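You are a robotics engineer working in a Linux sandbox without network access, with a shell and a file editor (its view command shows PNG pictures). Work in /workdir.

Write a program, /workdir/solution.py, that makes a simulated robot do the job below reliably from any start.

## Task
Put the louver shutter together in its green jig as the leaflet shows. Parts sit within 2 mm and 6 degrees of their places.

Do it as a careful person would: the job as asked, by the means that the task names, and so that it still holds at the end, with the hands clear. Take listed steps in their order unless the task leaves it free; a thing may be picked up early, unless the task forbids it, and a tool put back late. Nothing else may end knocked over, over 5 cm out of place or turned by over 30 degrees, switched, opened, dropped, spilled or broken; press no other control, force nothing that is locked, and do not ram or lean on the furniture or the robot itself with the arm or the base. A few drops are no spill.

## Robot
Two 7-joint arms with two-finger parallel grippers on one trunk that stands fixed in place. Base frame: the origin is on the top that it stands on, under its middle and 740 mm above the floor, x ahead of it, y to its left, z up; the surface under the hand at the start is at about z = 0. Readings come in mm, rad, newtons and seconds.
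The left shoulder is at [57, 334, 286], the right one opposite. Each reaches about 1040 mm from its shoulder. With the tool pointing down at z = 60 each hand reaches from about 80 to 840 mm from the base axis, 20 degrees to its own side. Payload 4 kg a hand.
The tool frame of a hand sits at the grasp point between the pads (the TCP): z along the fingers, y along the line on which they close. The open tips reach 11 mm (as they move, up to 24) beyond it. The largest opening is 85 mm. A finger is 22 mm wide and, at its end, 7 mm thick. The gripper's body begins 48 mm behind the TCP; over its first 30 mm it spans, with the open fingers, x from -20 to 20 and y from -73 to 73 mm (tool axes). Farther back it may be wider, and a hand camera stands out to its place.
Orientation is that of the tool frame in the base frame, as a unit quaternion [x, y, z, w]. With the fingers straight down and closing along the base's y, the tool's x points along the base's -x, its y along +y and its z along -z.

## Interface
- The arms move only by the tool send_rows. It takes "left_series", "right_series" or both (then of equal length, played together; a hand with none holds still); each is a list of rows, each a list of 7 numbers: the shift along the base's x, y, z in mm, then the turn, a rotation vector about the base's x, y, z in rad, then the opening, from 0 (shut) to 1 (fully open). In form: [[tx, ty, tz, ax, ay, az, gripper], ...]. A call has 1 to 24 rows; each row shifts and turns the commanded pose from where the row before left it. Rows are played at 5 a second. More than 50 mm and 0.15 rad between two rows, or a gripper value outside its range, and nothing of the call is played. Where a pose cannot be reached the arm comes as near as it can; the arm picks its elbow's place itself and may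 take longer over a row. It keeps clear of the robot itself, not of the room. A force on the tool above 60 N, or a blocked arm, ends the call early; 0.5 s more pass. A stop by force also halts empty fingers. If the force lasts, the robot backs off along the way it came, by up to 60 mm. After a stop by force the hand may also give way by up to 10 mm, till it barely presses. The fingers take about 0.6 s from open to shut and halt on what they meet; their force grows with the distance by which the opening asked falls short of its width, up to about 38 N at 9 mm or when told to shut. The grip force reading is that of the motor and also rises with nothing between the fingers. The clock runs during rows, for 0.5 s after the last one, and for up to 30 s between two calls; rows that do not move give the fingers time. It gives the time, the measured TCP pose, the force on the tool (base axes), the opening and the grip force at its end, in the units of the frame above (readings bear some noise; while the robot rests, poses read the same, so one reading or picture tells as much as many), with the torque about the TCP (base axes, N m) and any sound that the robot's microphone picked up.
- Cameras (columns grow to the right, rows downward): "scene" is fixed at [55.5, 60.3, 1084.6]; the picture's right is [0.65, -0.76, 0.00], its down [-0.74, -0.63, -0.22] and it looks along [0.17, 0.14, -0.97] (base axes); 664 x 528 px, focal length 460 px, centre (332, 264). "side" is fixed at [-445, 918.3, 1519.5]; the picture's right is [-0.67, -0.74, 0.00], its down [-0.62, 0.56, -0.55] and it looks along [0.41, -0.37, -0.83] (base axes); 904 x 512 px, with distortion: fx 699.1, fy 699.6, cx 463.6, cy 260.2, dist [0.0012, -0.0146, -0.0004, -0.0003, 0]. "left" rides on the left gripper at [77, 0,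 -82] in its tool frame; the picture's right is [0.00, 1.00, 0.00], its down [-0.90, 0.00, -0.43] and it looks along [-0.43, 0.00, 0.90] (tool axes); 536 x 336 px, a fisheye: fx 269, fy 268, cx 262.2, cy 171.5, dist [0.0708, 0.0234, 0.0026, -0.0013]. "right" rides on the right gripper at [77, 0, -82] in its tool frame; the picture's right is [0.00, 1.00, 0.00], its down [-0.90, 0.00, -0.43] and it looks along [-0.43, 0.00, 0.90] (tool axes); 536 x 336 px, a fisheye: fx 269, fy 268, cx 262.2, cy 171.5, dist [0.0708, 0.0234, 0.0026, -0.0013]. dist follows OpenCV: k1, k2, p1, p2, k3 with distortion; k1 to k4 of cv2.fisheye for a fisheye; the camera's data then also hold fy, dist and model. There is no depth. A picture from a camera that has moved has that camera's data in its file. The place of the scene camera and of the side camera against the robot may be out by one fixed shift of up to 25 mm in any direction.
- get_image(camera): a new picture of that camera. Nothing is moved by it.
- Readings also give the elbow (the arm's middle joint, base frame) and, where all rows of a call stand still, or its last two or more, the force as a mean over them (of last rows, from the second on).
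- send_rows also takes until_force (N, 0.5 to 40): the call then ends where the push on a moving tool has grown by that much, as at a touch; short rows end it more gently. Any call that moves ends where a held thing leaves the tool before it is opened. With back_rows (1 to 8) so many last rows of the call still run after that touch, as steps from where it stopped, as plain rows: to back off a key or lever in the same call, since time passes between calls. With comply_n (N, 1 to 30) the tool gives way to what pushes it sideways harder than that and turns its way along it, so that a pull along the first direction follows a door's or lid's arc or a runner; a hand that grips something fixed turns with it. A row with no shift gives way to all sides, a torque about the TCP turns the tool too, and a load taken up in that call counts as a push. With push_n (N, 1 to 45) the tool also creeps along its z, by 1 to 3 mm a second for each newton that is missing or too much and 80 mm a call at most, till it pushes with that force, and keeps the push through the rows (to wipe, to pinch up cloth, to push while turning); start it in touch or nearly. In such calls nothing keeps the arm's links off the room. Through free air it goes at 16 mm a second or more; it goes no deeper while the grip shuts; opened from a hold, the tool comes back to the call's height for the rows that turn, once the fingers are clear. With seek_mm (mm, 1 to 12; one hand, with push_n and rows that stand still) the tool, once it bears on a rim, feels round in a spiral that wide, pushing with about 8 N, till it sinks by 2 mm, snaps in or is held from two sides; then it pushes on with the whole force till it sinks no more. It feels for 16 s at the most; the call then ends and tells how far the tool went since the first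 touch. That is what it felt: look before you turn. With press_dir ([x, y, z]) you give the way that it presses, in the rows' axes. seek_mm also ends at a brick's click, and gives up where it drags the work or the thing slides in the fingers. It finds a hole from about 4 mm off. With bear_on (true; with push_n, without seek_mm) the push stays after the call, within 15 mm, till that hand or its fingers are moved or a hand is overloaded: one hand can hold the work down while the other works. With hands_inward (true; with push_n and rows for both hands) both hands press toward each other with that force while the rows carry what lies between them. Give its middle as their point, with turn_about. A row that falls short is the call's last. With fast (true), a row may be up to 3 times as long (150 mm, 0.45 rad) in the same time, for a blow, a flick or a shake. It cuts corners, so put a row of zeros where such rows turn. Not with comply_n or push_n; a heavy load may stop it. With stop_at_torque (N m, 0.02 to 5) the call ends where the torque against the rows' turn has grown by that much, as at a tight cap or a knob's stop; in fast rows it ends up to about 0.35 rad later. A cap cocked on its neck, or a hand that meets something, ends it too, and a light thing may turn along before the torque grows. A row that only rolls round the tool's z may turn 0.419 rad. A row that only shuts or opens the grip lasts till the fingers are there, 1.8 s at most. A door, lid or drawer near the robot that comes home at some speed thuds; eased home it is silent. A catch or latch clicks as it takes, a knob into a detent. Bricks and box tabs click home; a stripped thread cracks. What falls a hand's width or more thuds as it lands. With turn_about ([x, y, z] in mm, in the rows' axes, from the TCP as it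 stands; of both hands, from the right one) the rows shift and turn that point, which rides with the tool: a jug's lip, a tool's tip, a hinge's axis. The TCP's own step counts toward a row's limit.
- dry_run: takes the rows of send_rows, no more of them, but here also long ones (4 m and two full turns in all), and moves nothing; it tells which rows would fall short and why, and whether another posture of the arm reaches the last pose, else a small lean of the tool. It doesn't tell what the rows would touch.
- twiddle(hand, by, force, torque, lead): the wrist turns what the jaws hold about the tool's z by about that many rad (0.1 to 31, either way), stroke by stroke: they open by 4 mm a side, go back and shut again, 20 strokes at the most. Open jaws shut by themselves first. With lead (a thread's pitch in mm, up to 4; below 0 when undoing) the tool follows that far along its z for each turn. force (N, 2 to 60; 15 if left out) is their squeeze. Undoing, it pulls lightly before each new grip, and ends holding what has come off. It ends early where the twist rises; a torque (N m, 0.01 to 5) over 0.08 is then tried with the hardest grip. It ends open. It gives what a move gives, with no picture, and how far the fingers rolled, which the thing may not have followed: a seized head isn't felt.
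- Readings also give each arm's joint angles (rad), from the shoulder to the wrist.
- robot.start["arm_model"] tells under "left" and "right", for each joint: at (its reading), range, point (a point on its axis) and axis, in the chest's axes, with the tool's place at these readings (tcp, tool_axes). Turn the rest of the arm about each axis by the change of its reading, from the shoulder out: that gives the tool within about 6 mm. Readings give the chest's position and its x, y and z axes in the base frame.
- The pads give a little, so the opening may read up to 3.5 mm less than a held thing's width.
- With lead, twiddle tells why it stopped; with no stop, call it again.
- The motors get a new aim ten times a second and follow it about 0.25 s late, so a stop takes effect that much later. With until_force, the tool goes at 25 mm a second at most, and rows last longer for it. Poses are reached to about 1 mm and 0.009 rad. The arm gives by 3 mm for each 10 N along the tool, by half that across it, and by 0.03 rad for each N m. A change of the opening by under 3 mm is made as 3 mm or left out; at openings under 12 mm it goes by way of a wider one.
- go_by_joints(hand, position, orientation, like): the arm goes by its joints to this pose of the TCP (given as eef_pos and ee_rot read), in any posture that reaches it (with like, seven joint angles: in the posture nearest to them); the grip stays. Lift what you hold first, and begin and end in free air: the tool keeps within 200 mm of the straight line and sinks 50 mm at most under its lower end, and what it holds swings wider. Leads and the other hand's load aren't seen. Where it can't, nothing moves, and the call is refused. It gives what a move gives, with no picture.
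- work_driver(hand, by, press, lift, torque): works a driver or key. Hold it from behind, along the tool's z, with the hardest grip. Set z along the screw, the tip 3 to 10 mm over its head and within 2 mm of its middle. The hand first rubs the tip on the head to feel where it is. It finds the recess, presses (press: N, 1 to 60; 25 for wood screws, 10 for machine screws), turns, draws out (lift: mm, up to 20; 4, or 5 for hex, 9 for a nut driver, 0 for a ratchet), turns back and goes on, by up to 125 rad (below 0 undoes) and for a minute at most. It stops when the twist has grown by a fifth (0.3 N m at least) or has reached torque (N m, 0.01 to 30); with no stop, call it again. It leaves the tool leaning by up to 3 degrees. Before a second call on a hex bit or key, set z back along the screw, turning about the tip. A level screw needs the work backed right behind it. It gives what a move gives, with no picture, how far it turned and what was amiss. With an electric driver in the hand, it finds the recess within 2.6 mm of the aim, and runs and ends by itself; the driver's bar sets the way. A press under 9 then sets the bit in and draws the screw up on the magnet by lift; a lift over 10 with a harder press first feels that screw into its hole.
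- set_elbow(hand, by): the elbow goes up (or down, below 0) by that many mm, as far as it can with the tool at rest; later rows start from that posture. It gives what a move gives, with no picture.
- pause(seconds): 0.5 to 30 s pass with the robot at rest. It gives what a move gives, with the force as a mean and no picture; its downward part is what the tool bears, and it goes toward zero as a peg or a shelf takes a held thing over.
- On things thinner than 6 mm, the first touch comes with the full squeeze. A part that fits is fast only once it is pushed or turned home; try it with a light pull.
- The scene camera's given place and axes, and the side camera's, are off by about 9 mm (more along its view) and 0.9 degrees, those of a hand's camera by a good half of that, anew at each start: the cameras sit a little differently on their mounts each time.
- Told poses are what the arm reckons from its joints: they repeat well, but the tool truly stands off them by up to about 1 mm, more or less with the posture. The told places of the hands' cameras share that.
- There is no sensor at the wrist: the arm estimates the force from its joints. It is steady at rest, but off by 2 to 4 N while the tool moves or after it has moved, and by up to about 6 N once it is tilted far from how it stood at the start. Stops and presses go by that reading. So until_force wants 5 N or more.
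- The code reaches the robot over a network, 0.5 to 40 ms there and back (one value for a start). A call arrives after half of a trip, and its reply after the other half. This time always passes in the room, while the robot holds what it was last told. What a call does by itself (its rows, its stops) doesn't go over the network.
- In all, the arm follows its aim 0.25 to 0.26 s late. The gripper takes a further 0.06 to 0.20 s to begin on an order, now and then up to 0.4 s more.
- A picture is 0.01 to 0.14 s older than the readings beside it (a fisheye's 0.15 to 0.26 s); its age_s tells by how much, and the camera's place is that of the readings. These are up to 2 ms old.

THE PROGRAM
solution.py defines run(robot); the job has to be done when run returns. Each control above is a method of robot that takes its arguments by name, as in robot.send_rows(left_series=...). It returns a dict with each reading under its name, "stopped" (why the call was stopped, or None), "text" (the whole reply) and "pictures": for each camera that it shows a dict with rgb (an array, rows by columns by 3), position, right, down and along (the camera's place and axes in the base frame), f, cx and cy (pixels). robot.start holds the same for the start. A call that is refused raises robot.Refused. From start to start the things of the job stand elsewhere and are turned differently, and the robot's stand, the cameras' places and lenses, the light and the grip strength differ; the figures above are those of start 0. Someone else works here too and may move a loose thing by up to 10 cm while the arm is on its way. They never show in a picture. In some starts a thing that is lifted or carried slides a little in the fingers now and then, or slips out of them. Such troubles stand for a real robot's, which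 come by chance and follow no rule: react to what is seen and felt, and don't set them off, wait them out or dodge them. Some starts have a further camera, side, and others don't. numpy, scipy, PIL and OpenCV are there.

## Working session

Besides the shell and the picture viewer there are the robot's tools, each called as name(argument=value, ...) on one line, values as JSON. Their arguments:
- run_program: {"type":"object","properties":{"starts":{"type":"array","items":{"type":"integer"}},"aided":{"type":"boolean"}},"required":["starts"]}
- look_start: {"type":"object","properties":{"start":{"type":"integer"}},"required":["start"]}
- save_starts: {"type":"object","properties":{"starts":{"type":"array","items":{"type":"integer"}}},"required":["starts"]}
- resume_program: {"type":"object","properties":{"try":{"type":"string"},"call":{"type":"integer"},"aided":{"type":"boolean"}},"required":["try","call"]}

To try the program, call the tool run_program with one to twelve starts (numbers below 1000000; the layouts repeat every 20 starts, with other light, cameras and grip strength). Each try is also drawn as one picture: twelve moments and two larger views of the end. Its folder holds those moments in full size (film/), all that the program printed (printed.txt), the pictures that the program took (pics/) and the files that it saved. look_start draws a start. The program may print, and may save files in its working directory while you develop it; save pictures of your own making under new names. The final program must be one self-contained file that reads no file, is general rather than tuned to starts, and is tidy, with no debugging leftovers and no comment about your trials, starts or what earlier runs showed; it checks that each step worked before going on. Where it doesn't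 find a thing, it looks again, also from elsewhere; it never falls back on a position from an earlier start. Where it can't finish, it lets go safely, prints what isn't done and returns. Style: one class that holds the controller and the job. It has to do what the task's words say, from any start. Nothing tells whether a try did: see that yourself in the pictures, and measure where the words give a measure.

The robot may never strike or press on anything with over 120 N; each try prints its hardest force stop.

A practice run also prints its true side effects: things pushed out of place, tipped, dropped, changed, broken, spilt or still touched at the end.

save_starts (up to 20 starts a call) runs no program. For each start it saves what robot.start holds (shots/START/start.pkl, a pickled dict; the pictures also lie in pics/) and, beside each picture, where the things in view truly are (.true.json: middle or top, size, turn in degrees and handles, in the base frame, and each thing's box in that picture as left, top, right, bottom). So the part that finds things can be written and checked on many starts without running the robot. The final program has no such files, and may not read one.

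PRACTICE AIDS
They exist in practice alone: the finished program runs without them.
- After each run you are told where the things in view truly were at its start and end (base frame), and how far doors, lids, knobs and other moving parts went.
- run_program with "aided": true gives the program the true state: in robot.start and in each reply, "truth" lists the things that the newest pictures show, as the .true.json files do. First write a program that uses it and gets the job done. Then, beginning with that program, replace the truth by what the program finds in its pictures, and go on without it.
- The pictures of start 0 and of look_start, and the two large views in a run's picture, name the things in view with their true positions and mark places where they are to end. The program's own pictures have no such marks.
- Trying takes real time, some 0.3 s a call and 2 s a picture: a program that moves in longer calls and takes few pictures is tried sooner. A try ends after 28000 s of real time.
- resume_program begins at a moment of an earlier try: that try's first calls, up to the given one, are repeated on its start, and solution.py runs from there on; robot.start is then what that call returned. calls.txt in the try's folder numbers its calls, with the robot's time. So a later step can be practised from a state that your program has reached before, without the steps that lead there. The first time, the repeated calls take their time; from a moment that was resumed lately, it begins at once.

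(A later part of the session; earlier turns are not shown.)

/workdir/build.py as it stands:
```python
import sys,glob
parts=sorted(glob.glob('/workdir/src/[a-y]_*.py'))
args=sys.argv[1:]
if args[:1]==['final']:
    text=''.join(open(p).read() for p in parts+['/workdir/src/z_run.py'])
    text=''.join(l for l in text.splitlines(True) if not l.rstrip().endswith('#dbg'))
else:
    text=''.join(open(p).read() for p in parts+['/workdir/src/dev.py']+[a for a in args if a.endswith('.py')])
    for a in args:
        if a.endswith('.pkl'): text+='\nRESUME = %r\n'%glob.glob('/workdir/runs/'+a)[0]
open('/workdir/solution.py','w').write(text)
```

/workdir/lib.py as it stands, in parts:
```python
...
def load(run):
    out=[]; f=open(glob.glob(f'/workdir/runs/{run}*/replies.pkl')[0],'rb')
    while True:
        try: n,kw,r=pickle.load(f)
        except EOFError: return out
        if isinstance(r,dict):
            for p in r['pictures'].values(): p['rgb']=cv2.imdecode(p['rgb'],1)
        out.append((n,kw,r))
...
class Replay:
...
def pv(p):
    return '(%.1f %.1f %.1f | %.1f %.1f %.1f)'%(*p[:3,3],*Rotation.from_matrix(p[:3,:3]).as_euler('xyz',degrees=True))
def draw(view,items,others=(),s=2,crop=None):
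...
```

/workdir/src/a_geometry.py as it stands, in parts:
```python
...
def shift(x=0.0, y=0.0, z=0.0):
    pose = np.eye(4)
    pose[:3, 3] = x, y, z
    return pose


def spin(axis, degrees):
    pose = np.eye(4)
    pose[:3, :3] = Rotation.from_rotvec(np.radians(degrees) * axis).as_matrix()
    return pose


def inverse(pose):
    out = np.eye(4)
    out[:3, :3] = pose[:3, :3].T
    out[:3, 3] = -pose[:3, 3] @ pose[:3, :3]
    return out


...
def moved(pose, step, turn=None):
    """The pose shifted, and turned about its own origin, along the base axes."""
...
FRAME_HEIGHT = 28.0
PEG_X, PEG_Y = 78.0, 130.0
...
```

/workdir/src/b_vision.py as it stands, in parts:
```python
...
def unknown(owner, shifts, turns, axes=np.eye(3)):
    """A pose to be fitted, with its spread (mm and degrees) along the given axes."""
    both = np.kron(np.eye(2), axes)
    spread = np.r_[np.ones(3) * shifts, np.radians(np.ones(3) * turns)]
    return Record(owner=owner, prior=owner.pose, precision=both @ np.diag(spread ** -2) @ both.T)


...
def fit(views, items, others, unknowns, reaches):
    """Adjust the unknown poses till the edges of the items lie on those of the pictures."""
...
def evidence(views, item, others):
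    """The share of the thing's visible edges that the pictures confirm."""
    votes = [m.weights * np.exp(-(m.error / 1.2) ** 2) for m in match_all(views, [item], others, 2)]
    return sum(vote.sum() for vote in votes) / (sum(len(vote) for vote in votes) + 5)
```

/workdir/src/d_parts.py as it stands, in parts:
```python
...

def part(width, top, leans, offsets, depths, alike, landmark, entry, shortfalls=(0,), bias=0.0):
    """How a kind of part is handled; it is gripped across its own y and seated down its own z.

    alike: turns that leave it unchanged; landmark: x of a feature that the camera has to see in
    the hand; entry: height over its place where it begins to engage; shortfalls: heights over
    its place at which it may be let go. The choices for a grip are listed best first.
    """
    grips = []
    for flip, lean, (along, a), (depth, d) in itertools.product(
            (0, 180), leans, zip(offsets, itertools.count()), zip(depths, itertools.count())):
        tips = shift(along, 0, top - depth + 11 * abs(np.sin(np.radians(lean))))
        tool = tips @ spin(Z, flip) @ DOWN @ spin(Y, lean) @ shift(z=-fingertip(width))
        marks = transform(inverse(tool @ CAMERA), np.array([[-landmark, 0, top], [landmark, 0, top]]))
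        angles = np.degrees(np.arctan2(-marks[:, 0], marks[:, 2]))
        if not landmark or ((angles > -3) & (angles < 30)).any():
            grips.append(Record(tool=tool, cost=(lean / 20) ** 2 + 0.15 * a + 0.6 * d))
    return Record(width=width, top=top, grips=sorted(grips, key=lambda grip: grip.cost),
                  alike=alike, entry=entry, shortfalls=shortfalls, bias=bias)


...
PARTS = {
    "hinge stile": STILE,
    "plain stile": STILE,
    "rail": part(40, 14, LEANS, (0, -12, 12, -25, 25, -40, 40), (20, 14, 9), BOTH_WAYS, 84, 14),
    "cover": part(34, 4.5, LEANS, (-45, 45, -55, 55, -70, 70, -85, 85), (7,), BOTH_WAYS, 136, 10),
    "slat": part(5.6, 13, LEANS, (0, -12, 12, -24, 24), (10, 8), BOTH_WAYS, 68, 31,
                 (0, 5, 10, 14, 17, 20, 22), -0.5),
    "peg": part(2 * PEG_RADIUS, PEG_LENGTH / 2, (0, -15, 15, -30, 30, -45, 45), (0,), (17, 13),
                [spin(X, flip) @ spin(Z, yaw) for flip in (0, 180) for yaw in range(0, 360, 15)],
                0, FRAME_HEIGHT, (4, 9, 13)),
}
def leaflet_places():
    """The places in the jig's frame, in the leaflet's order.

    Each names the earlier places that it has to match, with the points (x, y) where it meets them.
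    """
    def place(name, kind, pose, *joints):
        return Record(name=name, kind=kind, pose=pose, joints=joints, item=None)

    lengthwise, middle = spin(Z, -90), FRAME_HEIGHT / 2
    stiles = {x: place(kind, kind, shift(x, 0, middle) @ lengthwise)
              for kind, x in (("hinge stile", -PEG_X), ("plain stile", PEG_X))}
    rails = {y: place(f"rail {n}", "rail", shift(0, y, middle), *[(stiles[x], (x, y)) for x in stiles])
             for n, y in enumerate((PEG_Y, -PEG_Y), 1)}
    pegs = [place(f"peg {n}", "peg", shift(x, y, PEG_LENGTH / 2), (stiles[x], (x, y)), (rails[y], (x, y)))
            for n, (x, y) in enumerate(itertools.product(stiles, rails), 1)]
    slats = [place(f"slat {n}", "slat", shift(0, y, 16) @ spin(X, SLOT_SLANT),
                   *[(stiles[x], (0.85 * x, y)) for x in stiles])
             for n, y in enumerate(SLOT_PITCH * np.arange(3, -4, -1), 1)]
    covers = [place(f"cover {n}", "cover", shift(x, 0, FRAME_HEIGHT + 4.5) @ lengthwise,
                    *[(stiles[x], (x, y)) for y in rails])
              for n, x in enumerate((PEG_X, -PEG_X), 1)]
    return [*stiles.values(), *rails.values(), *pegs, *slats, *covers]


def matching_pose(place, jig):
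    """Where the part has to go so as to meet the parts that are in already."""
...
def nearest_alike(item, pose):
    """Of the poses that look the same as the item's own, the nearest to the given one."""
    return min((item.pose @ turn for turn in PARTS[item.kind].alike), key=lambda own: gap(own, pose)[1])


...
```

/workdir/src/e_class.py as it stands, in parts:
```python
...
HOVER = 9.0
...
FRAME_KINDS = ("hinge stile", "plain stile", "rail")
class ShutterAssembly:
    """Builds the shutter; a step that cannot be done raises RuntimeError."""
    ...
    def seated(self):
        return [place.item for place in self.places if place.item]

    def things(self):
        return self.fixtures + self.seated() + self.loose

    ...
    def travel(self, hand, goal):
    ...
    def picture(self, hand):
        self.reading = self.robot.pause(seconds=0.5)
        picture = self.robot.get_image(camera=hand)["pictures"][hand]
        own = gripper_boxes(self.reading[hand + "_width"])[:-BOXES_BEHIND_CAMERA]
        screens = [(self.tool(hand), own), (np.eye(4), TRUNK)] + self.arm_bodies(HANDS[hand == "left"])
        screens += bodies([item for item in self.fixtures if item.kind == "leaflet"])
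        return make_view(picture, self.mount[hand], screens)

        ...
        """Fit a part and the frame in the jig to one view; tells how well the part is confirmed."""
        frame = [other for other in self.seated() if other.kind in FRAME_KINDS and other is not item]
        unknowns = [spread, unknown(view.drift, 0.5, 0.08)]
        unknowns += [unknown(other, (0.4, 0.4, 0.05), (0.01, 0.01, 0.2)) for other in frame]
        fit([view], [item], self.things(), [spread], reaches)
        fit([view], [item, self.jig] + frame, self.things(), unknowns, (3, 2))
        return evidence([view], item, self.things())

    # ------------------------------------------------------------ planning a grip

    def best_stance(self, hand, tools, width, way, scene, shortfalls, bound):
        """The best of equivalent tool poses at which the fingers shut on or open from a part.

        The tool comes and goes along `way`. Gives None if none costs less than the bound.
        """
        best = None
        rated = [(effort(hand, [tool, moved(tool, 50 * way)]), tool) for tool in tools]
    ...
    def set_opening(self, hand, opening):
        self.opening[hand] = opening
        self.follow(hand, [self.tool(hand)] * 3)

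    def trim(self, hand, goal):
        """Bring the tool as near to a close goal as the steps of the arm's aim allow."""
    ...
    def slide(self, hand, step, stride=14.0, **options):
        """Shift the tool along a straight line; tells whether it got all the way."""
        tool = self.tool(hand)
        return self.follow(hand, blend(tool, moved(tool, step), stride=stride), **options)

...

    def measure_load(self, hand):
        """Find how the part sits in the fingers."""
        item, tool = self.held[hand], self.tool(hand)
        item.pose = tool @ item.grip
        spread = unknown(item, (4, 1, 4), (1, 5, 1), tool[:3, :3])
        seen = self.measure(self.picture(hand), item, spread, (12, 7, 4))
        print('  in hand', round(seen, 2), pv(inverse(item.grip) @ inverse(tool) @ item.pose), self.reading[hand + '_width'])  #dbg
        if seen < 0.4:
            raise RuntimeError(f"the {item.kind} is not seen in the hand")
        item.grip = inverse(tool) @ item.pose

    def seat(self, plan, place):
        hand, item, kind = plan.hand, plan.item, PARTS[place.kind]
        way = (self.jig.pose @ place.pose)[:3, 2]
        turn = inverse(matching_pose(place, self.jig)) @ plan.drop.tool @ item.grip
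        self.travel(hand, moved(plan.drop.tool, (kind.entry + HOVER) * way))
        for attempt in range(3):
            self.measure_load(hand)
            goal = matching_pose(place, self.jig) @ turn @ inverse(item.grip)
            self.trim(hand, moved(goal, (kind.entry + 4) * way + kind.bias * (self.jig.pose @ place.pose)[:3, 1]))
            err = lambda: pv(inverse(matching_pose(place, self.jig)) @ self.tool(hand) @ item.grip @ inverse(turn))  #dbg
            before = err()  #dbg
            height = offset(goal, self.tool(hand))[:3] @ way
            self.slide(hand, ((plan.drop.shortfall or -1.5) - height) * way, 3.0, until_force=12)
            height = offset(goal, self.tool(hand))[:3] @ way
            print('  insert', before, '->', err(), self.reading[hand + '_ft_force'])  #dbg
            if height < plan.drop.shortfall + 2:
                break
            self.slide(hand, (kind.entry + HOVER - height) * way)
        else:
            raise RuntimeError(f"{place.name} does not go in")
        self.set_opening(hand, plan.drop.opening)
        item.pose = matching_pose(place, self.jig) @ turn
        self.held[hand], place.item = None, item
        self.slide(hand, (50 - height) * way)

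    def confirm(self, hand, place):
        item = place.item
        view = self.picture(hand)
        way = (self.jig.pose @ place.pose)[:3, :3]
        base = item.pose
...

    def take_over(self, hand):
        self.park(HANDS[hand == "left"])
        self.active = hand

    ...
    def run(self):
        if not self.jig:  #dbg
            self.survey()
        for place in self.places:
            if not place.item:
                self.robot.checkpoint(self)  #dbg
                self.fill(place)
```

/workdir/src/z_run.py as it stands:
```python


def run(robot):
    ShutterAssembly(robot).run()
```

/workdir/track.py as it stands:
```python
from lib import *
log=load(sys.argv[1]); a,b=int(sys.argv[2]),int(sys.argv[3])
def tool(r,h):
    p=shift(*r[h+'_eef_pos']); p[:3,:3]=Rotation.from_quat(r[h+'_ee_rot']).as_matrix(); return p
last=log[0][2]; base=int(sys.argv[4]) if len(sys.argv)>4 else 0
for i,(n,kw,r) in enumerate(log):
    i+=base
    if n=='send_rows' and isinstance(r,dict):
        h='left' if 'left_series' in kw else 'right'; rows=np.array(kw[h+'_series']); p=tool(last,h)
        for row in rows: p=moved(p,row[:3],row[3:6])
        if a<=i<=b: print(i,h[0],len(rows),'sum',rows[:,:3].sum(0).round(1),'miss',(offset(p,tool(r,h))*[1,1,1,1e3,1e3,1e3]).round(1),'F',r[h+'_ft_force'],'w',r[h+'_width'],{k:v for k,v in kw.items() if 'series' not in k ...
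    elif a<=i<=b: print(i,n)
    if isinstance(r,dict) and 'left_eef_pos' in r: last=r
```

View /workdir/start0/pics/000_side.png

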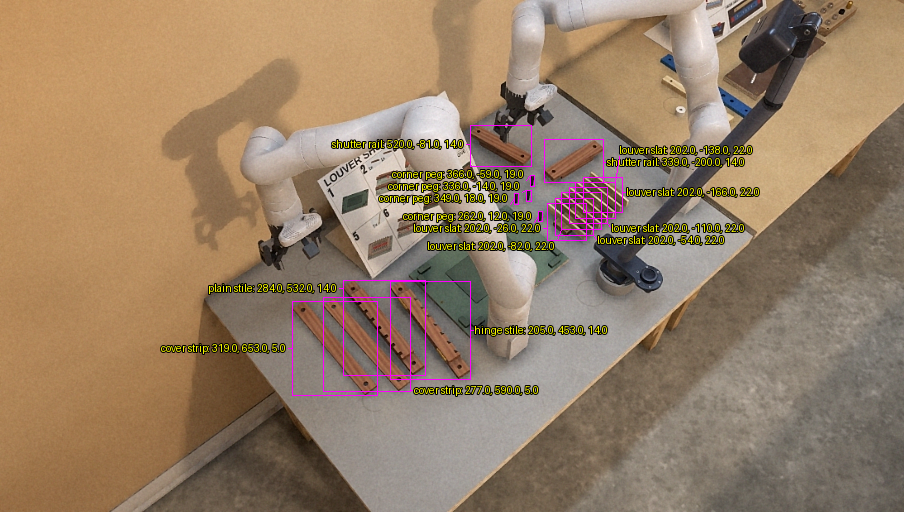

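```bash
cd /workdir && python3 track.py 011_start3 104 159 && python3 mont.py v/a.png 2 1.6 runs/011_start3/pics/156_right.png runs/011_start3/pics/167_right.png runs/011_start3/pics/183_right.png runs/011_start3/pics/141_right.png; ls runs/011_start3/film; cat mont.py
```

```text
104 get_image
105 l 20 sum [  6.4 555.7 230.7] miss [ 1.2  1.1  0.4  4.3 -1.3 -7.3] F [-0.1, 1.0, 1.7] w 44.5   dt 4.7
106 r 17 sum [  95.4  264.3 -243.9] miss [ 0.2 -0.4 -0.6  1.5  4.2 -1. ] F [-0.4, 1.1, -0.8] w 70.5   dt 4.3
107 pause
108 get_image
109 r 2 sum [-0.9  0.9  0. ] miss [-0.2 -0.6 -0.1  0.  -0.  -0.2] F [-0.6, 0.6, 0.2] w 50.5   dt 1.0
110 r 10 sum [  0.    0.  -45.7] miss [ 0.1  0.8 -0.4  0.   0.   0. ] F [0.4, 1.1, 1.0] w 50.5 {'until_force': 10}  dt 2.5
111 r 3 sum [0. 0. 0.] miss [-0.1  0.   0.1  1.5  1.4  1.4] F [0.3, 0.4, 1.4] w 40.0   dt 1.3
112 r 4 sum [ 0.   0.  51.4] miss [ 0.5  0.1  0.5 -1.5 -1.4  0. ] F [-1.4, 0.8, -1.9] w 40.0   dt 1.3
113 r 18 sum [-167.2  465.6  -16.7] miss [-0.2 -1.3  0.5 -0.1 -4.   3.9] F [0.3, 0.8, 0.1] w 40.0   dt 4.2
114 pause
115 get_image
116 r 2 sum [ 0.9  0.9 -5.4] miss [ 0.3 -0.3 -0.2 -0.  -2.   0.7] F [-0.6, 0.9, -1.2] w 40.0   dt 1.1
117 r 7 sum [ -0.    0.  -19.2] miss [-0.3  1.5 10.7 -0.  -2.  -0. ] F [-1.9, 0.6, 1.5] w 40.0 {'until_force': 12} STOP dt 1.8
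118 r 1 sum [ 0.  -0.  13.8] miss [ 0.9 -1.2  0.1 -2.   2.  -0. ] F [-2.0, 1.3, -2.3] w 40.0   dt 0.7
119 pause
120 get_image
121 r 2 sum [ 0.9  0.  -5.4] miss [-0.1  0.1  0.3 -3.7  0.8 -0.7] F [-1.0, 1.0, 0.2] w 40.0   dt 1.1
122 r 2 sum [0. 0. 0.] miss [-0.1 -0.2 -0.4  3.3  4.   1.5] F [0.4, 1.4, -0.7] w 40.0   dt 0.9
123 r 2 sum [0. 0. 0.] miss [ 0.3  0.2 -0.3 -1.4  2.  -1.6] F [-0.5, 0.7, -2.0] w 40.0   dt 0.9
124 r 2 sum [0. 0. 0.] miss [-0.1  0.   0.8 -2.   0.7  0.1] F [0.1, 0.4, 0.2] w 40.0   dt 0.9
125 r 7 sum [ -0.   0. -20.] miss [-0.1  0.3  1.7  4.1  2.   1.8] F [-0.8, -1.1, 4.8] w 40.0 {'until_force': 12}  dt 1.9
126 r 3 sum [0. 0. 0.] miss [0. 0. 0. 0. 0. 0.] F [-0.2, 0.0, 1.6] w 50.5   dt 1.8
127 r 4 sum [ 0.  -0.  49.8] miss [-0.  -0.3 -1.8 -2.1 -8.  -1.9] F [-0.5, 1.0, -1.2] w 50.5   dt 1.3
128 pause
129 get_image
130 r 16 sum [  93.7 -440.9  -10.7] miss [ 0.1 -0.4 -0.4 -3.1 -1.7 -6.5] F [-0.1, 2.1, -1.7] w 70.5   dt 4.1
131 pause
132 get_image
133 r 2 sum [0. 0. 0.] miss [-0.1  0.   0.   1.4 -0.5 -0.1] F [-0.6, 1.9, -0.8] w 50.5   dt 1.0
134 r 10 sum [  0.    0.  -45.9] miss [ 0.1 -0.2 -0.  -1.4  2.3  8.3] F [-1.0, 0.5, 1.0] w 50.5 {'until_force': 10}  dt 2.6
135 r 3 sum [0. 0. 0.] miss [0.1 0.1 0.2 0.  0.  0. ] F [-0.5, 0.7, 0.4] w 40.0   dt 1.5
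136 r 4 sum [ 0.   0.  51.5] miss [-0.4  0.   0.5  0.   0.   0. ] F [-0.6, 1.6, -2.2] w 40.0   dt 1.3
137 r 15 sum [-103.1  180.9  -17.2] miss [ 0.7 -0.1  0.2  3.1 -1.2 -3.6] F [-0.7, -1.0, -0.7] w 40.0   dt 3.5
138 pause
139 get_image
140 r 2 sum [-0.9  0.9 -4.5] miss [ 0.2 -0.5 -0.3  1.  -2.   1.2] F [0.2, 0.8, 0.0] w 40.0   dt 1.1
141 r 2 sum [0. 0. 0.] miss [ 0.   0.4  0.  -3.4 -0.6 -0.7] F [-0.1, 1.0, -0.7] w 40.0   dt 0.9
142 r 2 sum [0. 0. 0.] miss [-0.1 -0.3 -0.3  3.4  6.   0.7] F [0.0, 1.9, -0.4] w 40.0   dt 0.9
143 r 2 sum [0.  0.  0.9] miss [ 0.1  0.9  0.1 -5.4 -1.2 -0.5] F [-1.7, 0.1, 0.1] w 40.0   dt 1.0
144 r 7 sum [ -0.    0.  -19.7] miss [ 0.4 -0.3 14.6  3.8  2.  -2.4] F [0.3, 1.1, -1.2] w 40.5 {'until_force': 12} STOP dt 1.5
145 r 1 sum [ 0.  -0.   9.9] miss [-0.4  0.  -0.2 -0.  -2.   0. ] F [0.6, 0.4, -1.4] w 40.5   dt 0.7
146 pause
147 get_image
148 r 2 sum [ 0.   0.  -5.4] miss [ 0.  -0.1  0.7  0.   0.   0. ] F [0.0, 1.3, 0.0] w 40.5   dt 1.0
149 r 2 sum [ 0.   0.  -0.9] miss [-0.2 -0.1 -0.5  0.   0.   0. ] F [-0.2, 1.2, 1.2] w 40.5   dt 0.9
150 r 2 sum [0.9 0.  0. ] miss [-0.1 -0.2  0.9  0.   0.   0. ] F [-0.9, 1.5, 0.1] w 40.5   dt 0.9
151 r 7 sum [ -0.   0. -20.] miss [ 0.5 -0.4 14.6  6.2  2.   1.3] F [0.4, 1.0, 0.9] w 40.5 {'until_force': 12} STOP dt 1.5
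152 r 1 sum [ 0.  -0.   9.9] miss [ -0.1   1.2   0.3 -10.2  -6.2  -0.9] F [0.1, 0.0, -2.7] w 40.5   dt 0.7
153 pause
154 get_image
155 r 2 sum [ 0.   0.  -5.4] miss [ 0.   0.2 -0.6  6.7  0.2  0.2] F [-0.8, 0.8, 0.1] w 40.5   dt 1.1
156 r 2 sum [0.  0.  0.9] miss [ 0.1 -0.1  0.7 -3.4  2.  -0.7] F [-0.1, 0.4, -1.9] w 40.5   dt 0.9
157 r 2 sum [ 0.   0.  -0.9] miss [ 0.  -0.1 -0.5 -0.8 -2.  -0.8] F [-0.7, -0.3, -1.7] w 40.5   dt 0.9
158 r 7 sum [ -0.    0.  -19.1] miss [-0.1  0.1 15.2  0.   0.   0. ] F [-0.9, 0.9, 1.0] w 40.5 {'until_force': 12} STOP dt 1.4
159 r 1 sum [ 0.  -0.   9.3] miss [-0.1  0.2 -0.3  0.2 -2.   2. ] F [0.1, 0.6, -1.9] w 40.5   dt 0.7
00_0s.png
01_21s.png
02_33s.png
03_52s.png
04_74s.png
05_96s.png
06_111s.png
07_140s.png
08_170s.png
09_200s.png
10_223s.png
11_260s.png
import sys, cv2, numpy as np
def mont(files, out, cols, scale=1.0):
    ims=[]
    for f in files:
        im=cv2.imread(f) if isinstance(f,str) else f
        if scale!=1: im=cv2.resize(im,None,fx=scale,fy=scale,interpolation=cv2.INTER_AREA if scale<1 else cv2.INTER_CUBIC)
        ims.append(im)
    h=max(i.shape[0] for i in ims); w=max(i.shape[1] for i in ims)
    rows=(len(ims)+cols-1)//cols
    M=np.zeros((rows*h,cols*w,3),np.uint8)
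    for k,i in enumerate(ims):
        r,c=divmod(k,cols); M[r*h:r*h+i.shape[0],c*w:c*w+i.shape[1]]=i
    cv2.imwrite(out,M)
if __name__=='__main__':
    mont(sys.argv[4:],sys.argv[1],int(sys.argv[2]),float(sys.argv[3]))
```

View /workdir/v/a.png

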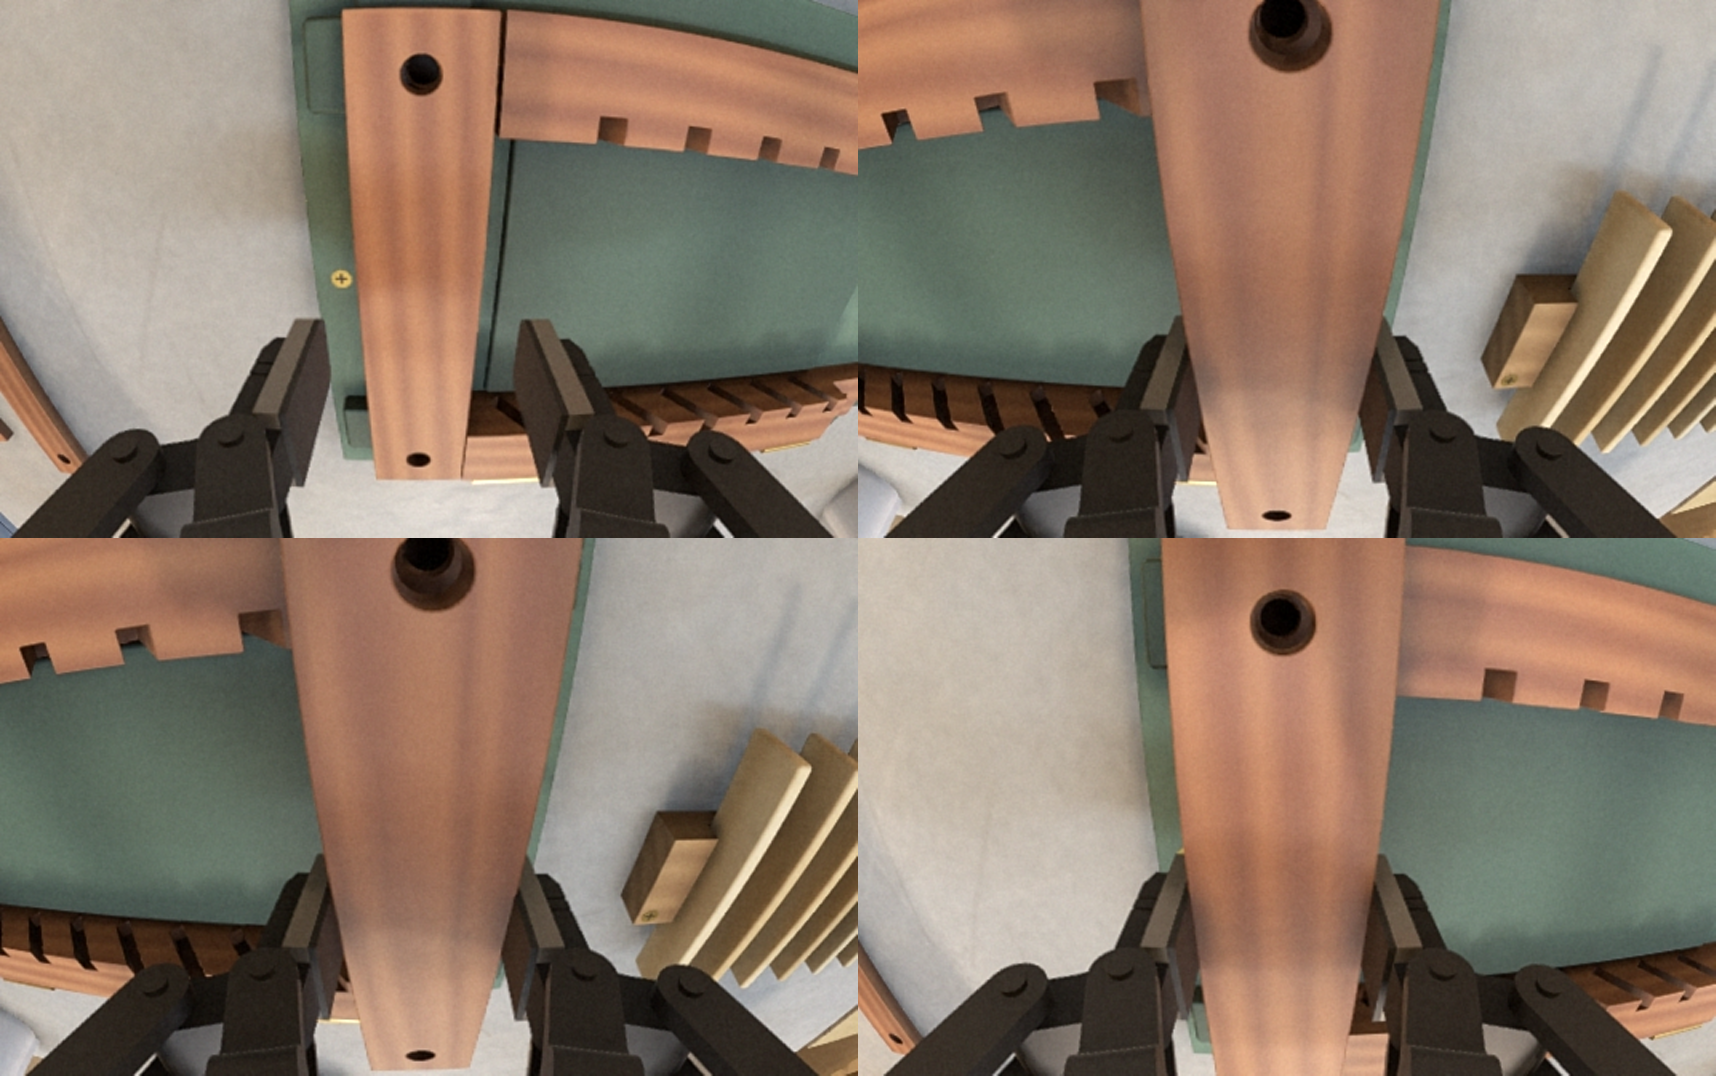

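```bash
cd /workdir && python3 - <<'E'
import re
p='src/d_parts.py'; s=open(p).read()
s=s.replace('''BOTH_WAYS, 84, 14),''','''BOTH_WAYS, 84, 14, bias=1.5),''')
s=s.replace('''    rails = {y: place(f"rail {n}", "rail", shift(0, y, middle), *[(stiles[x], (x, y)) for x in stiles])
             for n, y in enumerate((PEG_Y, -PEG_Y), 1)}''','''    rails = {y: place(f"rail {n}", "rail", shift(0, y, middle) @ spin(Z, 180 * (y < 0)),
                      *[(stiles[x], (x, y)) for x in stiles])
             for n, y in enumerate((PEG_Y, -PEG_Y), 1)}''')
open(p,'w').write(s)
p='src/e_class.py'; s=open(p).read()
s=s.replace('''            raise RuntimeError(f"{place.name} does not go in")
''','''            raise RuntimeError(f"{place.name} does not go in")
        if kind.bias:
            self.trim(hand, moved(goal, height * way))
            print('  settled', err(), self.reading[hand + '_ft_force'])  #dbg
''')
open(p,'w').write(s)
E
cat > exp/fresh.py <<'E'
def experiment(job):
    fresh = leaflet_places()
    for a, b in zip(fresh, job.places): a.item = b.item
    job.places = fresh
    job.run()
E
python3 build.py exp/fresh.py 011_start3/state_129.pkl; sed -n '125,135p' runs/011_start3/calls.txt
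```

```text
125 221.2 s send_rows
126 223.0 s send_rows
127 224.3 s send_rows
128 225.3 s pause
129 225.3 s get_image
130 229.4 s send_rows
131 230.4 s pause
132 230.4 s get_image
133 231.4 s send_rows
134 234.0 s send_rows
135 235.5 s send_rows
```

resume_program(try="011_start3", call=129, aided=true)

```text
start 3: the program ran to its end; ended at 261 s after 29 calls; force stops 0; side effects: door rail0 is still touched; picture: runs/012_start3/film.png
truly, at the start (base frame, mm): hinge stile middle [335.0, 257.0, 14.0], turned -177.0 degrees; plain stile middle [306.0, 343.0, 14.0], turned 178.0 degrees; shutter rail middle [445.0, -295.0, 14.0], turned 1.0 degrees; cover strip middle [308.0, 415.0, 5.0], turned 1.0 degrees; shutter rail middle [515.0, -327.0, 14.0], turned -3.0 degrees; cover strip middle [330.0, 515.0, 5.0], turned 12.0 degrees; corner peg middle [515.0, 141.0, 19.0], turned -10.0 degrees; corner peg middle [654.0, -231.0, 19.0], turned -62.0 degrees; corner peg middle [507.0, -185.0, 19.0], turned 98.0 degrees; corner peg middle [395.0, -353.0, 19.0], turned 39.0 degrees; louver slat middle [302.0, -226.0, 22.0], turned -90.0 degrees; louver slat middle [302.0, -254.0, 22.0], turned -90.0 degrees; louver slat middle [302.0, -282.0, 22.0], turned -90.0 degrees; louver slat middle [302.0, -310.0, 22.0], turned -90.0 degrees; louver slat middle [302.0, -338.0, 22.0], turned -90.0 degrees; louver slat middle [302.0, -366.0, 22.0], turned -90.0 degrees
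truly, at the end (base frame, mm): hinge stile middle [256.0, 20.0, 26.0], turned -90.0 degrees; plain stile middle [415.0, 21.0, 26.0], turned -90.0 degrees; shutter rail middle [332.0, -112.0, 48.0], turned -90.0 degrees; cover strip middle [308.0, 415.0, 5.0], turned 1.0 degrees; shutter rail middle [337.0, 151.0, 26.0], turned -90.0 degrees; cover strip middle [330.0, 515.0, 5.0], turned 12.0 degrees; corner peg middle [515.0, 141.0, 19.0], turned -10.0 degrees; corner peg middle [654.0, -231.0, 19.0], turned -62.0 degrees; corner peg middle [507.0, -185.0, 19.0], turned 98.0 degrees; corner peg middle [395.0, -353.0, 19.0], turned 39.0 degrees; louver slat middle [302.0, -226.0, 22.0], turned -90.0 degrees; louver slat middle [302.0, -254.0, 22.0], turned -90.0 degrees; louver slat middle [302.0, -282.0, 22.0], turned -90.0 degrees; louver slat middle [302.0, -310.0, 22.0], turned -90.0 degrees; louver slat middle [302.0, -338.0, 22.0], turned -90.0 degrees; louver slat middle [302.0, -366.0, 22.0], turned -90.0 degrees
rail 2 call 129 right cost 0.5 0.2 0.0 grip (4.7 -0.0 18.3 | 180.0 12.0 -0.0) 50 50 0 cpu 0.1
  look 0.9 (444.5 -295.5 14.0 | 0.0 0.0 91.0) moved [-0.2 -0.3  0. ]
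  gripped 40.0 21.8 [-0.9, 0.7, 0.7] (-0.4 0.2 0.2 | -0.1 -0.0 -0.2)
  in hand 0.85 (-0.0 -0.2 -0.2 | 0.1 0.0 -0.5) 40.0
   [144] stopped: stopped in row 7 (right hand): the force on the tool changed by as much as was asked; the commanded pose now lies on the row's line, as far along as the tool got
  insert (0.1 1.9 18.0 | -0.1 0.0 -0.1) -> (0.2 1.7 7.7 | -0.1 0.0 -0.1) [0.2, -0.7, 0.9]
  in hand 0.81 (0.7 -0.4 0.7 | -0.1 -5.2 0.2) 40.0
   [150] stopped: stopped in row 7 (right hand): the force on the tool changed by as much as was asked; the commanded pose now lies on the row's line, as far along as the tool got
  insert (0.0 1.5 17.7 | -0.2 0.2 0.1) -> (-0.1 1.2 8.1 | -0.1 0.1 0.1) [-0.4, 1.5, 1.5]
  in hand 0.67 (5.3 0.4 2.1 | -0.0 -4.6 -0.0) 40.0
   [157] stopped: stopped in row 6 (right hand): the force on the tool changed by as much as was asked; the commanded pose now lies on the row's line, as far along as the tool got
  insert (0.1 1.4 18.4 | -0.1 -0.2 0.2) -> (-1.2 1.3 10.0 | -0.1 -0.4 0.2) [-0.8, 0.9, 2.5]
Traceback (most recent call last):
  File "solution.py", line 1147, in run
    experiment(job) if 'experiment' in globals() else job.run()
    ~~~~~~~~~~^^^^^
  File "solution.py", line 1155, in experiment
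    job.run()
    ~~~~~~~^^
  File "solution.py", line 1102, in run
    self.fill(place)
    ~~~~~~~~~^^^^^^^
  File "solution.py", line 1093, in fill
    self.seat(plan, place)
    ~~~~~~~~~^^^^^^^^^^^^^
  File "solution.py", line 1058, in seat
    raise RuntimeError(f"{place.name} does not go in")
RuntimeError: rail 2 does not go in

calls 158 real 22 cpu 1 robot t 260.9
```

```bash
cd /workdir && ls runs/012_start3 runs/012_start3/pics; cat > rp.py <<'E'
# replay a (resumed) run offline and draw each measure(): python3 rp.py RUN [STATE]
from lib import *
import mont
run=sys.argv[1]; rob=Replay(run)
if len(sys.argv)>2:
    job=ShutterAssembly.__new__(ShutterAssembly); vars(job).update(pickle.load(open(glob.glob('runs/'+sys.argv[2])[0],'rb')),robot=rob,reading=rob.start)
    if 'left_eef_pos' not in job.reading: job.reading=rob.pause(seconds=.5)
    fresh=leaflet_places()
    for a,b in zip(fresh,job.places): a.item=b.item
    job.places=fresh
else: job=ShutterAssembly(rob)
ims=[]; orig=ShutterAssembly.measure
def measure(self,view,item,*a,**k):
    r=orig(self,view,item,*a,**k)
    its=[item,self.jig]+[o for o in self.seated() if o is not item]
    ims.append(draw(view,its,self.things(),3)); cv2.imwrite('v/m%d.png'%len(ims),ims[-1]); print('   -> v/m%d.png'%len(ims),item.kind,pv(item.pose)); return r
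ShutterAssembly.measure=measure
try: job.run()
except (End,RuntimeError) as e: print('end',e)
E
python3 rp.py 012_start3 011_start3/state_129.pkl
```

```text
runs/012_start3:
calls.txt
film
film.png
pics
printed.txt
replies.pkl
solution.py
state_129.pkl

runs/012_start3/pics:
157_right.json
157_right.png
160_right.json
160_right.png
171_right.json
171_right.png
176_right.json
176_right.png
183_right.json
183_right.png
rail 2 call 0 right cost 0.5 0.2 0.0 grip (4.7 -0.0 18.3 | 180.0 12.0 -0.0) 50 50 0 cpu 0.0
  look 0.9 (444.5 -295.5 14.0 | 0.0 0.0 91.0) moved [-0.2 -0.3  0. ]
  gripped 40.0 21.8 [-0.9, 0.7, 0.7] (-0.4 0.2 0.2 | -0.1 -0.0 -0.2)
   -> v/m1.png rail (336.2 -109.8 48.7 | 0.3 -0.0 -0.4)
  in hand 0.85 (-0.0 -0.2 -0.2 | 0.1 0.0 -0.5) 40.0
  insert (0.1 1.9 18.0 | -0.1 0.0 -0.1) -> (0.2 1.7 7.7 | -0.1 0.0 -0.1) [0.2, -0.7, 0.9]
   -> v/m2.png rail (337.4 -112.1 49.7 | 0.1 -5.2 0.1)
  in hand 0.81 (0.7 -0.4 0.7 | -0.1 -5.2 0.2) 40.0
  insert (0.0 1.5 17.7 | -0.2 0.2 0.1) -> (-0.1 1.2 8.1 | -0.1 0.1 0.1) [-0.4, 1.5, 1.5]
   -> v/m3.png rail (342.1 -110.8 50.5 | 0.0 -4.8 0.1)
  in hand 0.67 (5.3 0.4 2.1 | -0.0 -4.6 -0.0) 40.0
  insert (0.1 1.4 18.4 | -0.1 -0.2 0.2) -> (-1.2 1.3 10.0 | -0.1 -0.4 0.2) [-0.8, 0.9, 2.5]
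end rail 2 does not go in
```

View /workdir/v/m1.png

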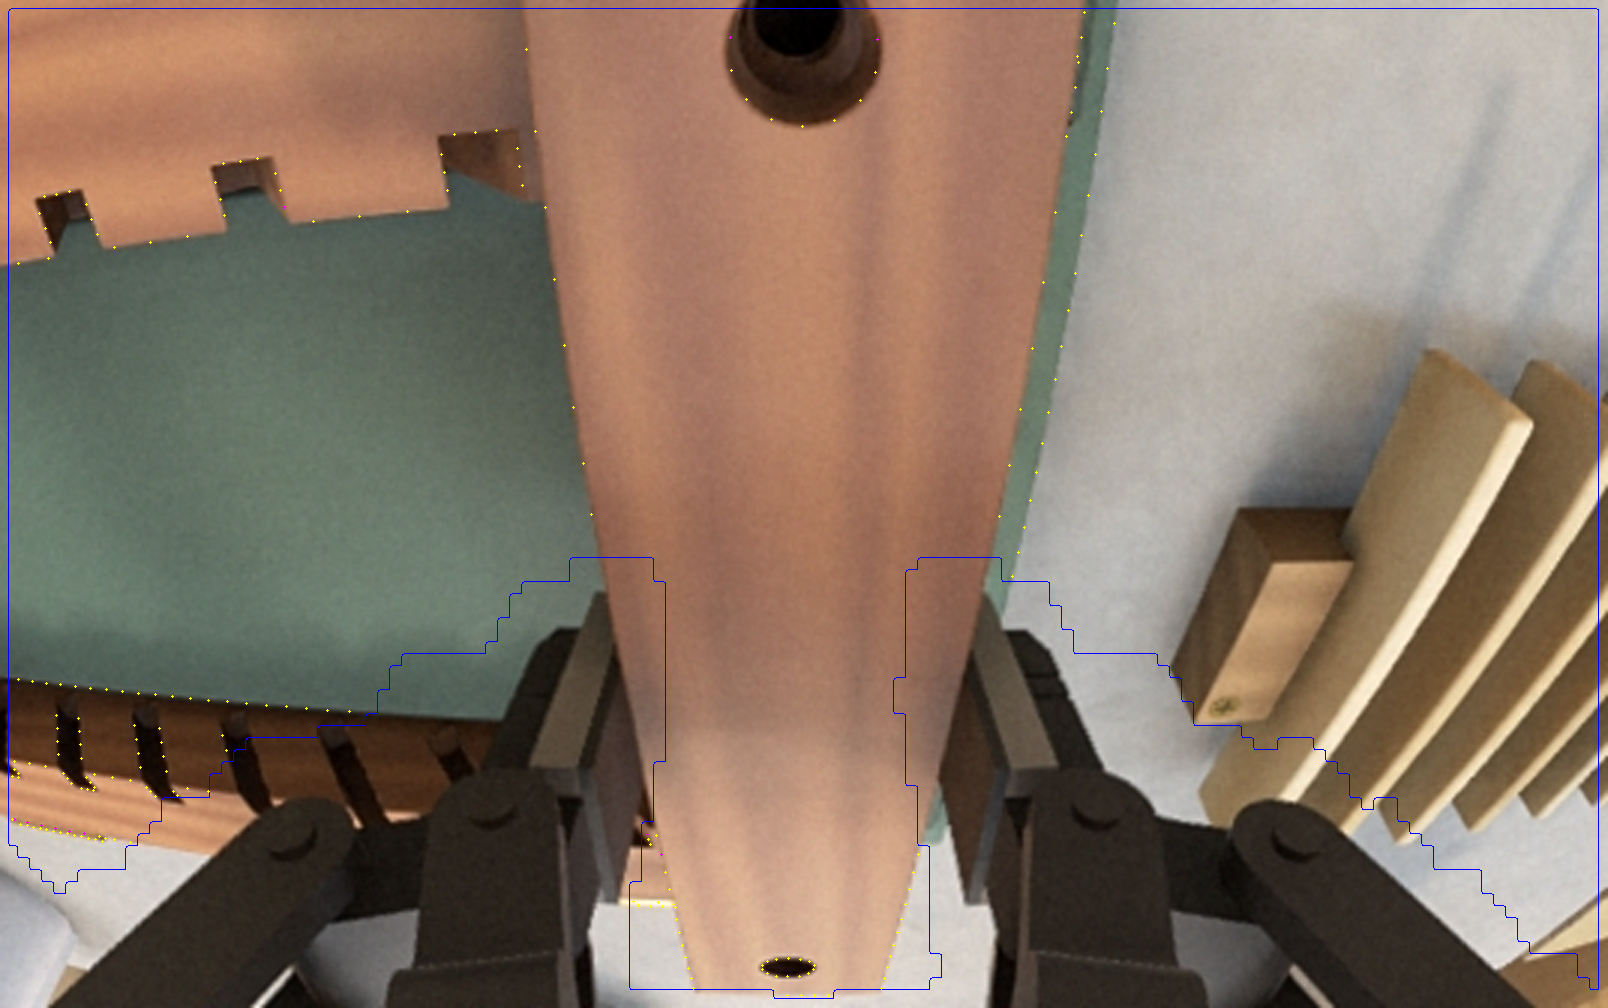

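View /workdir/v/m3.png

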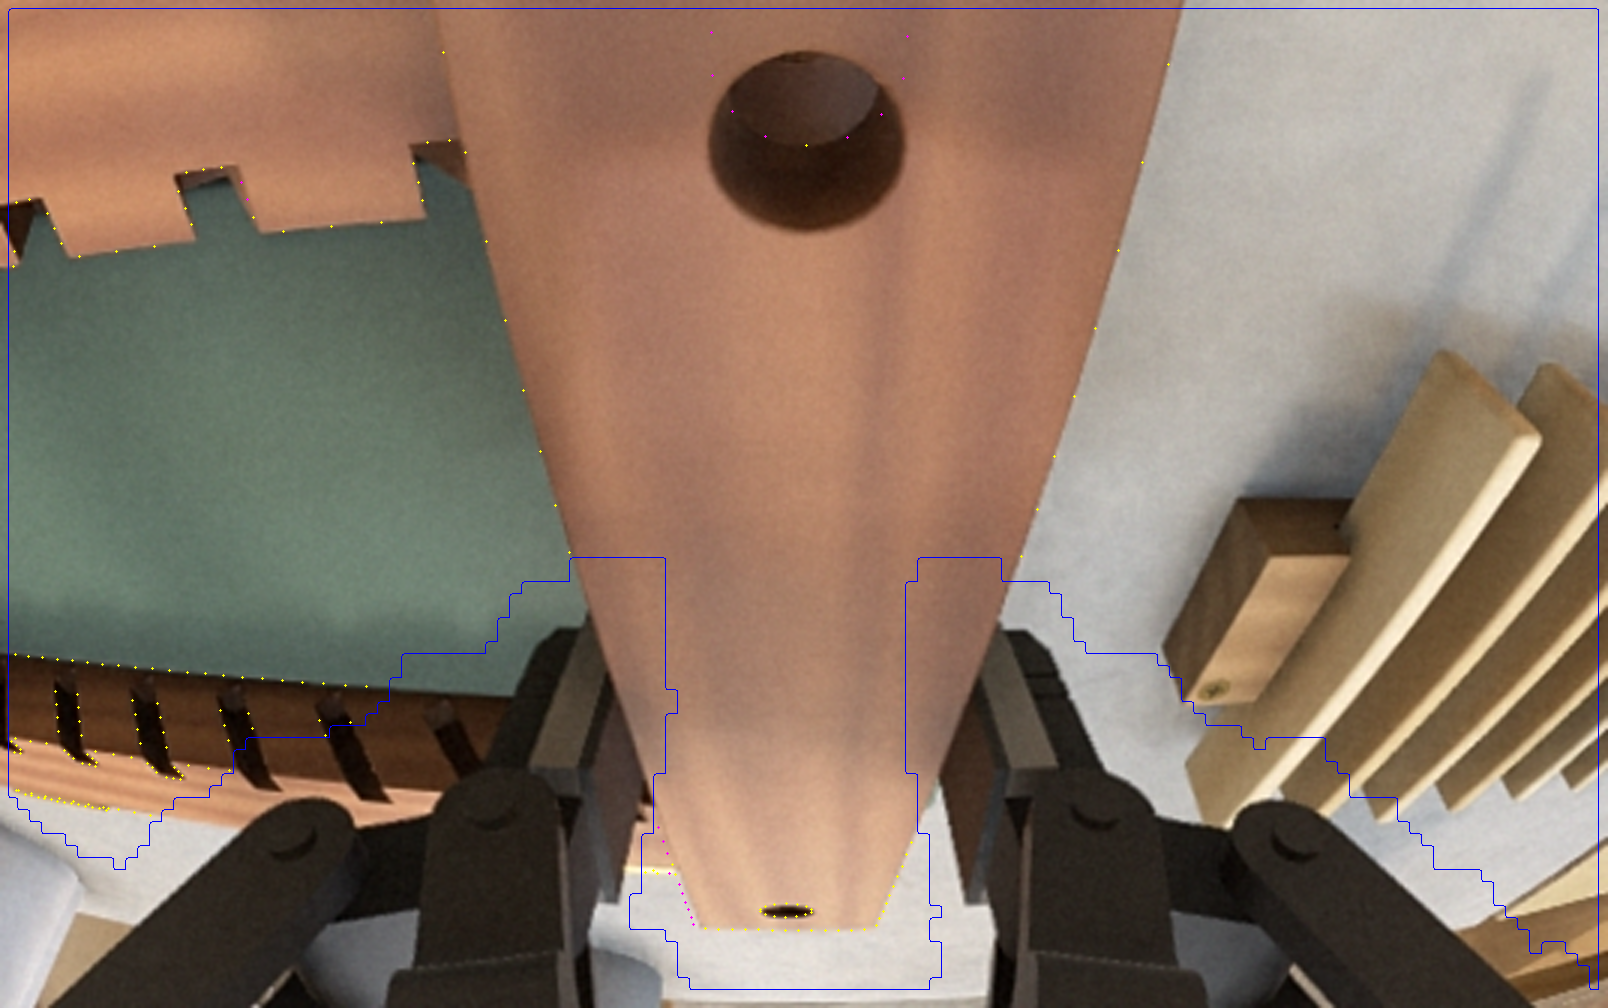

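```bash
cd /workdir && python3 - <<'E'
p='src/d_parts.py'; s=open(p).read()
s=s.replace('''def part(width, top, leans, offsets, depths, alike, landmark, entry, shortfalls=(0,), bias=0.0):''','''def part(width, top, leans, offsets, depths, alike, landmark, entry, stages=(), shortfalls=(0,)):''')
s=s.replace('''alike=alike, entry=entry, shortfalls=shortfalls, bias=bias)''','''alike=alike, entry=entry, stages=stages, shortfalls=shortfalls)''')
s=s.replace('''BOTH_WAYS, 84, 14, bias=1.5),''','''BOTH_WAYS, 84, 14,
                 [(-0.7, 1.5, 3, 14), (1.4, 1.5, 3, 8)]),''')
s=s.replace('''                 (0, 5, 10, 14, 17, 20, 22), -0.5),''','''                 [(0, -0.4, 0, 22)], (0, 5, 10, 14, 17, 20, 22)),''')
s=s.replace('''0, FRAME_HEIGHT, (4, 9, 13)),''','''0, FRAME_HEIGHT, (), (4, 9, 13)),''')
open(p,'w').write(s)

p='src/b_vision.py'; s=open(p).read()
s=s.rstrip('\n')+'''


def best_fit(view, item, others, guesses, spread, reaches):
    """Fit the thing from each guessed pose and keep the result that is confirmed best."""
    results = []
    for rank, item.pose in enumerate(guesses):
        fit([view], [item], others, [unknown(item, *spread)], reaches)
        results.append((evidence([view], item, others) - 0.002 * rank, item.pose))
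    item.pose = max(results, key=lambda result: result[0])[1]
'''
open(p,'w').write(s)

p='src/e_class.py'; s=open(p).read()
a=s.index('    def measure(self'); b=s.index('    # ------------------------------------------------------------ planning a grip')
s=s[:a]+'''    def measure(self, view, item, guesses, spread):
        """Fit a part and the frame in the jig to one view; tells how well the part is confirmed."""
        best_fit(view, item, self.things(), guesses, spread, (10, 6, 3))
        frame = [other for other in self.seated() if other.kind in FRAME_KINDS and other is not item]
        unknowns = [unknown(item, *spread), unknown(view.drift, 0.5, 0.08)]
        unknowns += [unknown(other, (0.4, 0.4, 0.05), (0.01, 0.01, 0.2)) for other in frame]
        fit([view], [item, self.jig] + frame, self.things(), unknowns, (3, 2))
        return evidence([view], item, self.things())

'''+s[b:]
a=s.index('    def measure_load(self'); b=s.index('    def take_over')
s=s[:a]+'''    def measure_load(self, hand):
        """Find how the part sits in the fingers."""
        item, tool = self.held[hand], self.tool(hand)
        guesses = [tool @ shift(x, 0, z) @ spin(Y, pivot) @ item.grip
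                   for x, z in ((0, 0), (0, 4), (4, 0), (-4, 0)) for pivot in (0, -4, 4, -8, 8)]
        seen = self.measure(self.picture(hand), item, guesses, ((4, 1, 4), (1, 5, 1), tool[:3, :3]))
        print('  in hand', round(seen, 2), pv(inverse(item.grip) @ inverse(tool) @ item.pose), self.reading[hand + '_width'])  #dbg
        if seen < 0.4:
            raise RuntimeError(f"the {item.kind} is not seen in the hand")
        item.grip = inverse(tool) @ item.pose

    def insert(self, hand, goal, grip, stages):
        """Lower the load to the goal in stages; tells how high above it the load ends.

        A stage shifts and tilts the load along the goal's x and y, and then lowers it to a height.
        """
        def height():
            return (inverse(goal) @ self.tool(hand) @ grip)[2, 3]

        for x, y, tilt, low in stages:
            self.trim(hand, goal @ shift(x, y, height()) @ spin(Y, tilt) @ inverse(grip))
            before = pv(inverse(goal) @ self.tool(hand) @ grip)  #dbg
            self.slide(hand, (low - height()) * goal[:3, 2], 1.3, until_force=12)
            print('  insert', before, '->', pv(inverse(goal) @ self.tool(hand) @ grip), self.reading[hand + '_ft_force'])  #dbg
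            if height() > max(low, 0) + 2:
                break
        return height()

    def seat(self, plan, place):
        hand, item, kind = plan.hand, plan.item, PARTS[place.kind]
        way = (self.jig.pose @ place.pose)[:3, 2]
        turn = inverse(matching_pose(place, self.jig)) @ plan.drop.tool @ item.grip
        self.travel(hand, moved(plan.drop.tool, (kind.entry + HOVER) * way))
        for side in (1, -1, 1):
            self.measure_load(hand)
            goal = matching_pose(place, self.jig)
            stages = [(x * side, y, tilt * side, low) for x, y, tilt, low in kind.stages]
            height = self.insert(hand, goal, item.grip @ inverse(turn), stages + [(0, 0, 0, plan.drop.shortfall or -1.5)])
            if height < plan.drop.shortfall + 2:
                break
            self.slide(hand, (kind.entry + HOVER - height) * way)
        else:
            raise RuntimeError(f"{place.name} does not go in")
        self.set_opening(hand, plan.drop.opening)
        item.pose = goal @ turn
        self.held[hand], place.item = None, item
        self.slide(hand, (50 - height) * way)

    def confirm(self, hand, place):
        item = place.item
        way = (self.jig.pose @ place.pose)[:3, :3]
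        guesses = [moved(item.pose, rise * way[:, 2]) for rise in np.arange(0, PARTS[place.kind].shortfalls[-1] + 1, 2.0)]
        seen = self.measure(self.picture(hand), item, guesses, ((1, 1, 2), (1, 1, 1), way))
        print('  confirm', round(seen, 2), pv(inverse(self.jig.pose @ place.pose) @ nearest_alike(item, self.jig.pose @ place.pose)))  #dbg

'''+s[b:]
open(p,'w').write(s)
E
python3 build.py exp/fresh.py 011_start3/state_129.pkl
```

```text
(no output)
```

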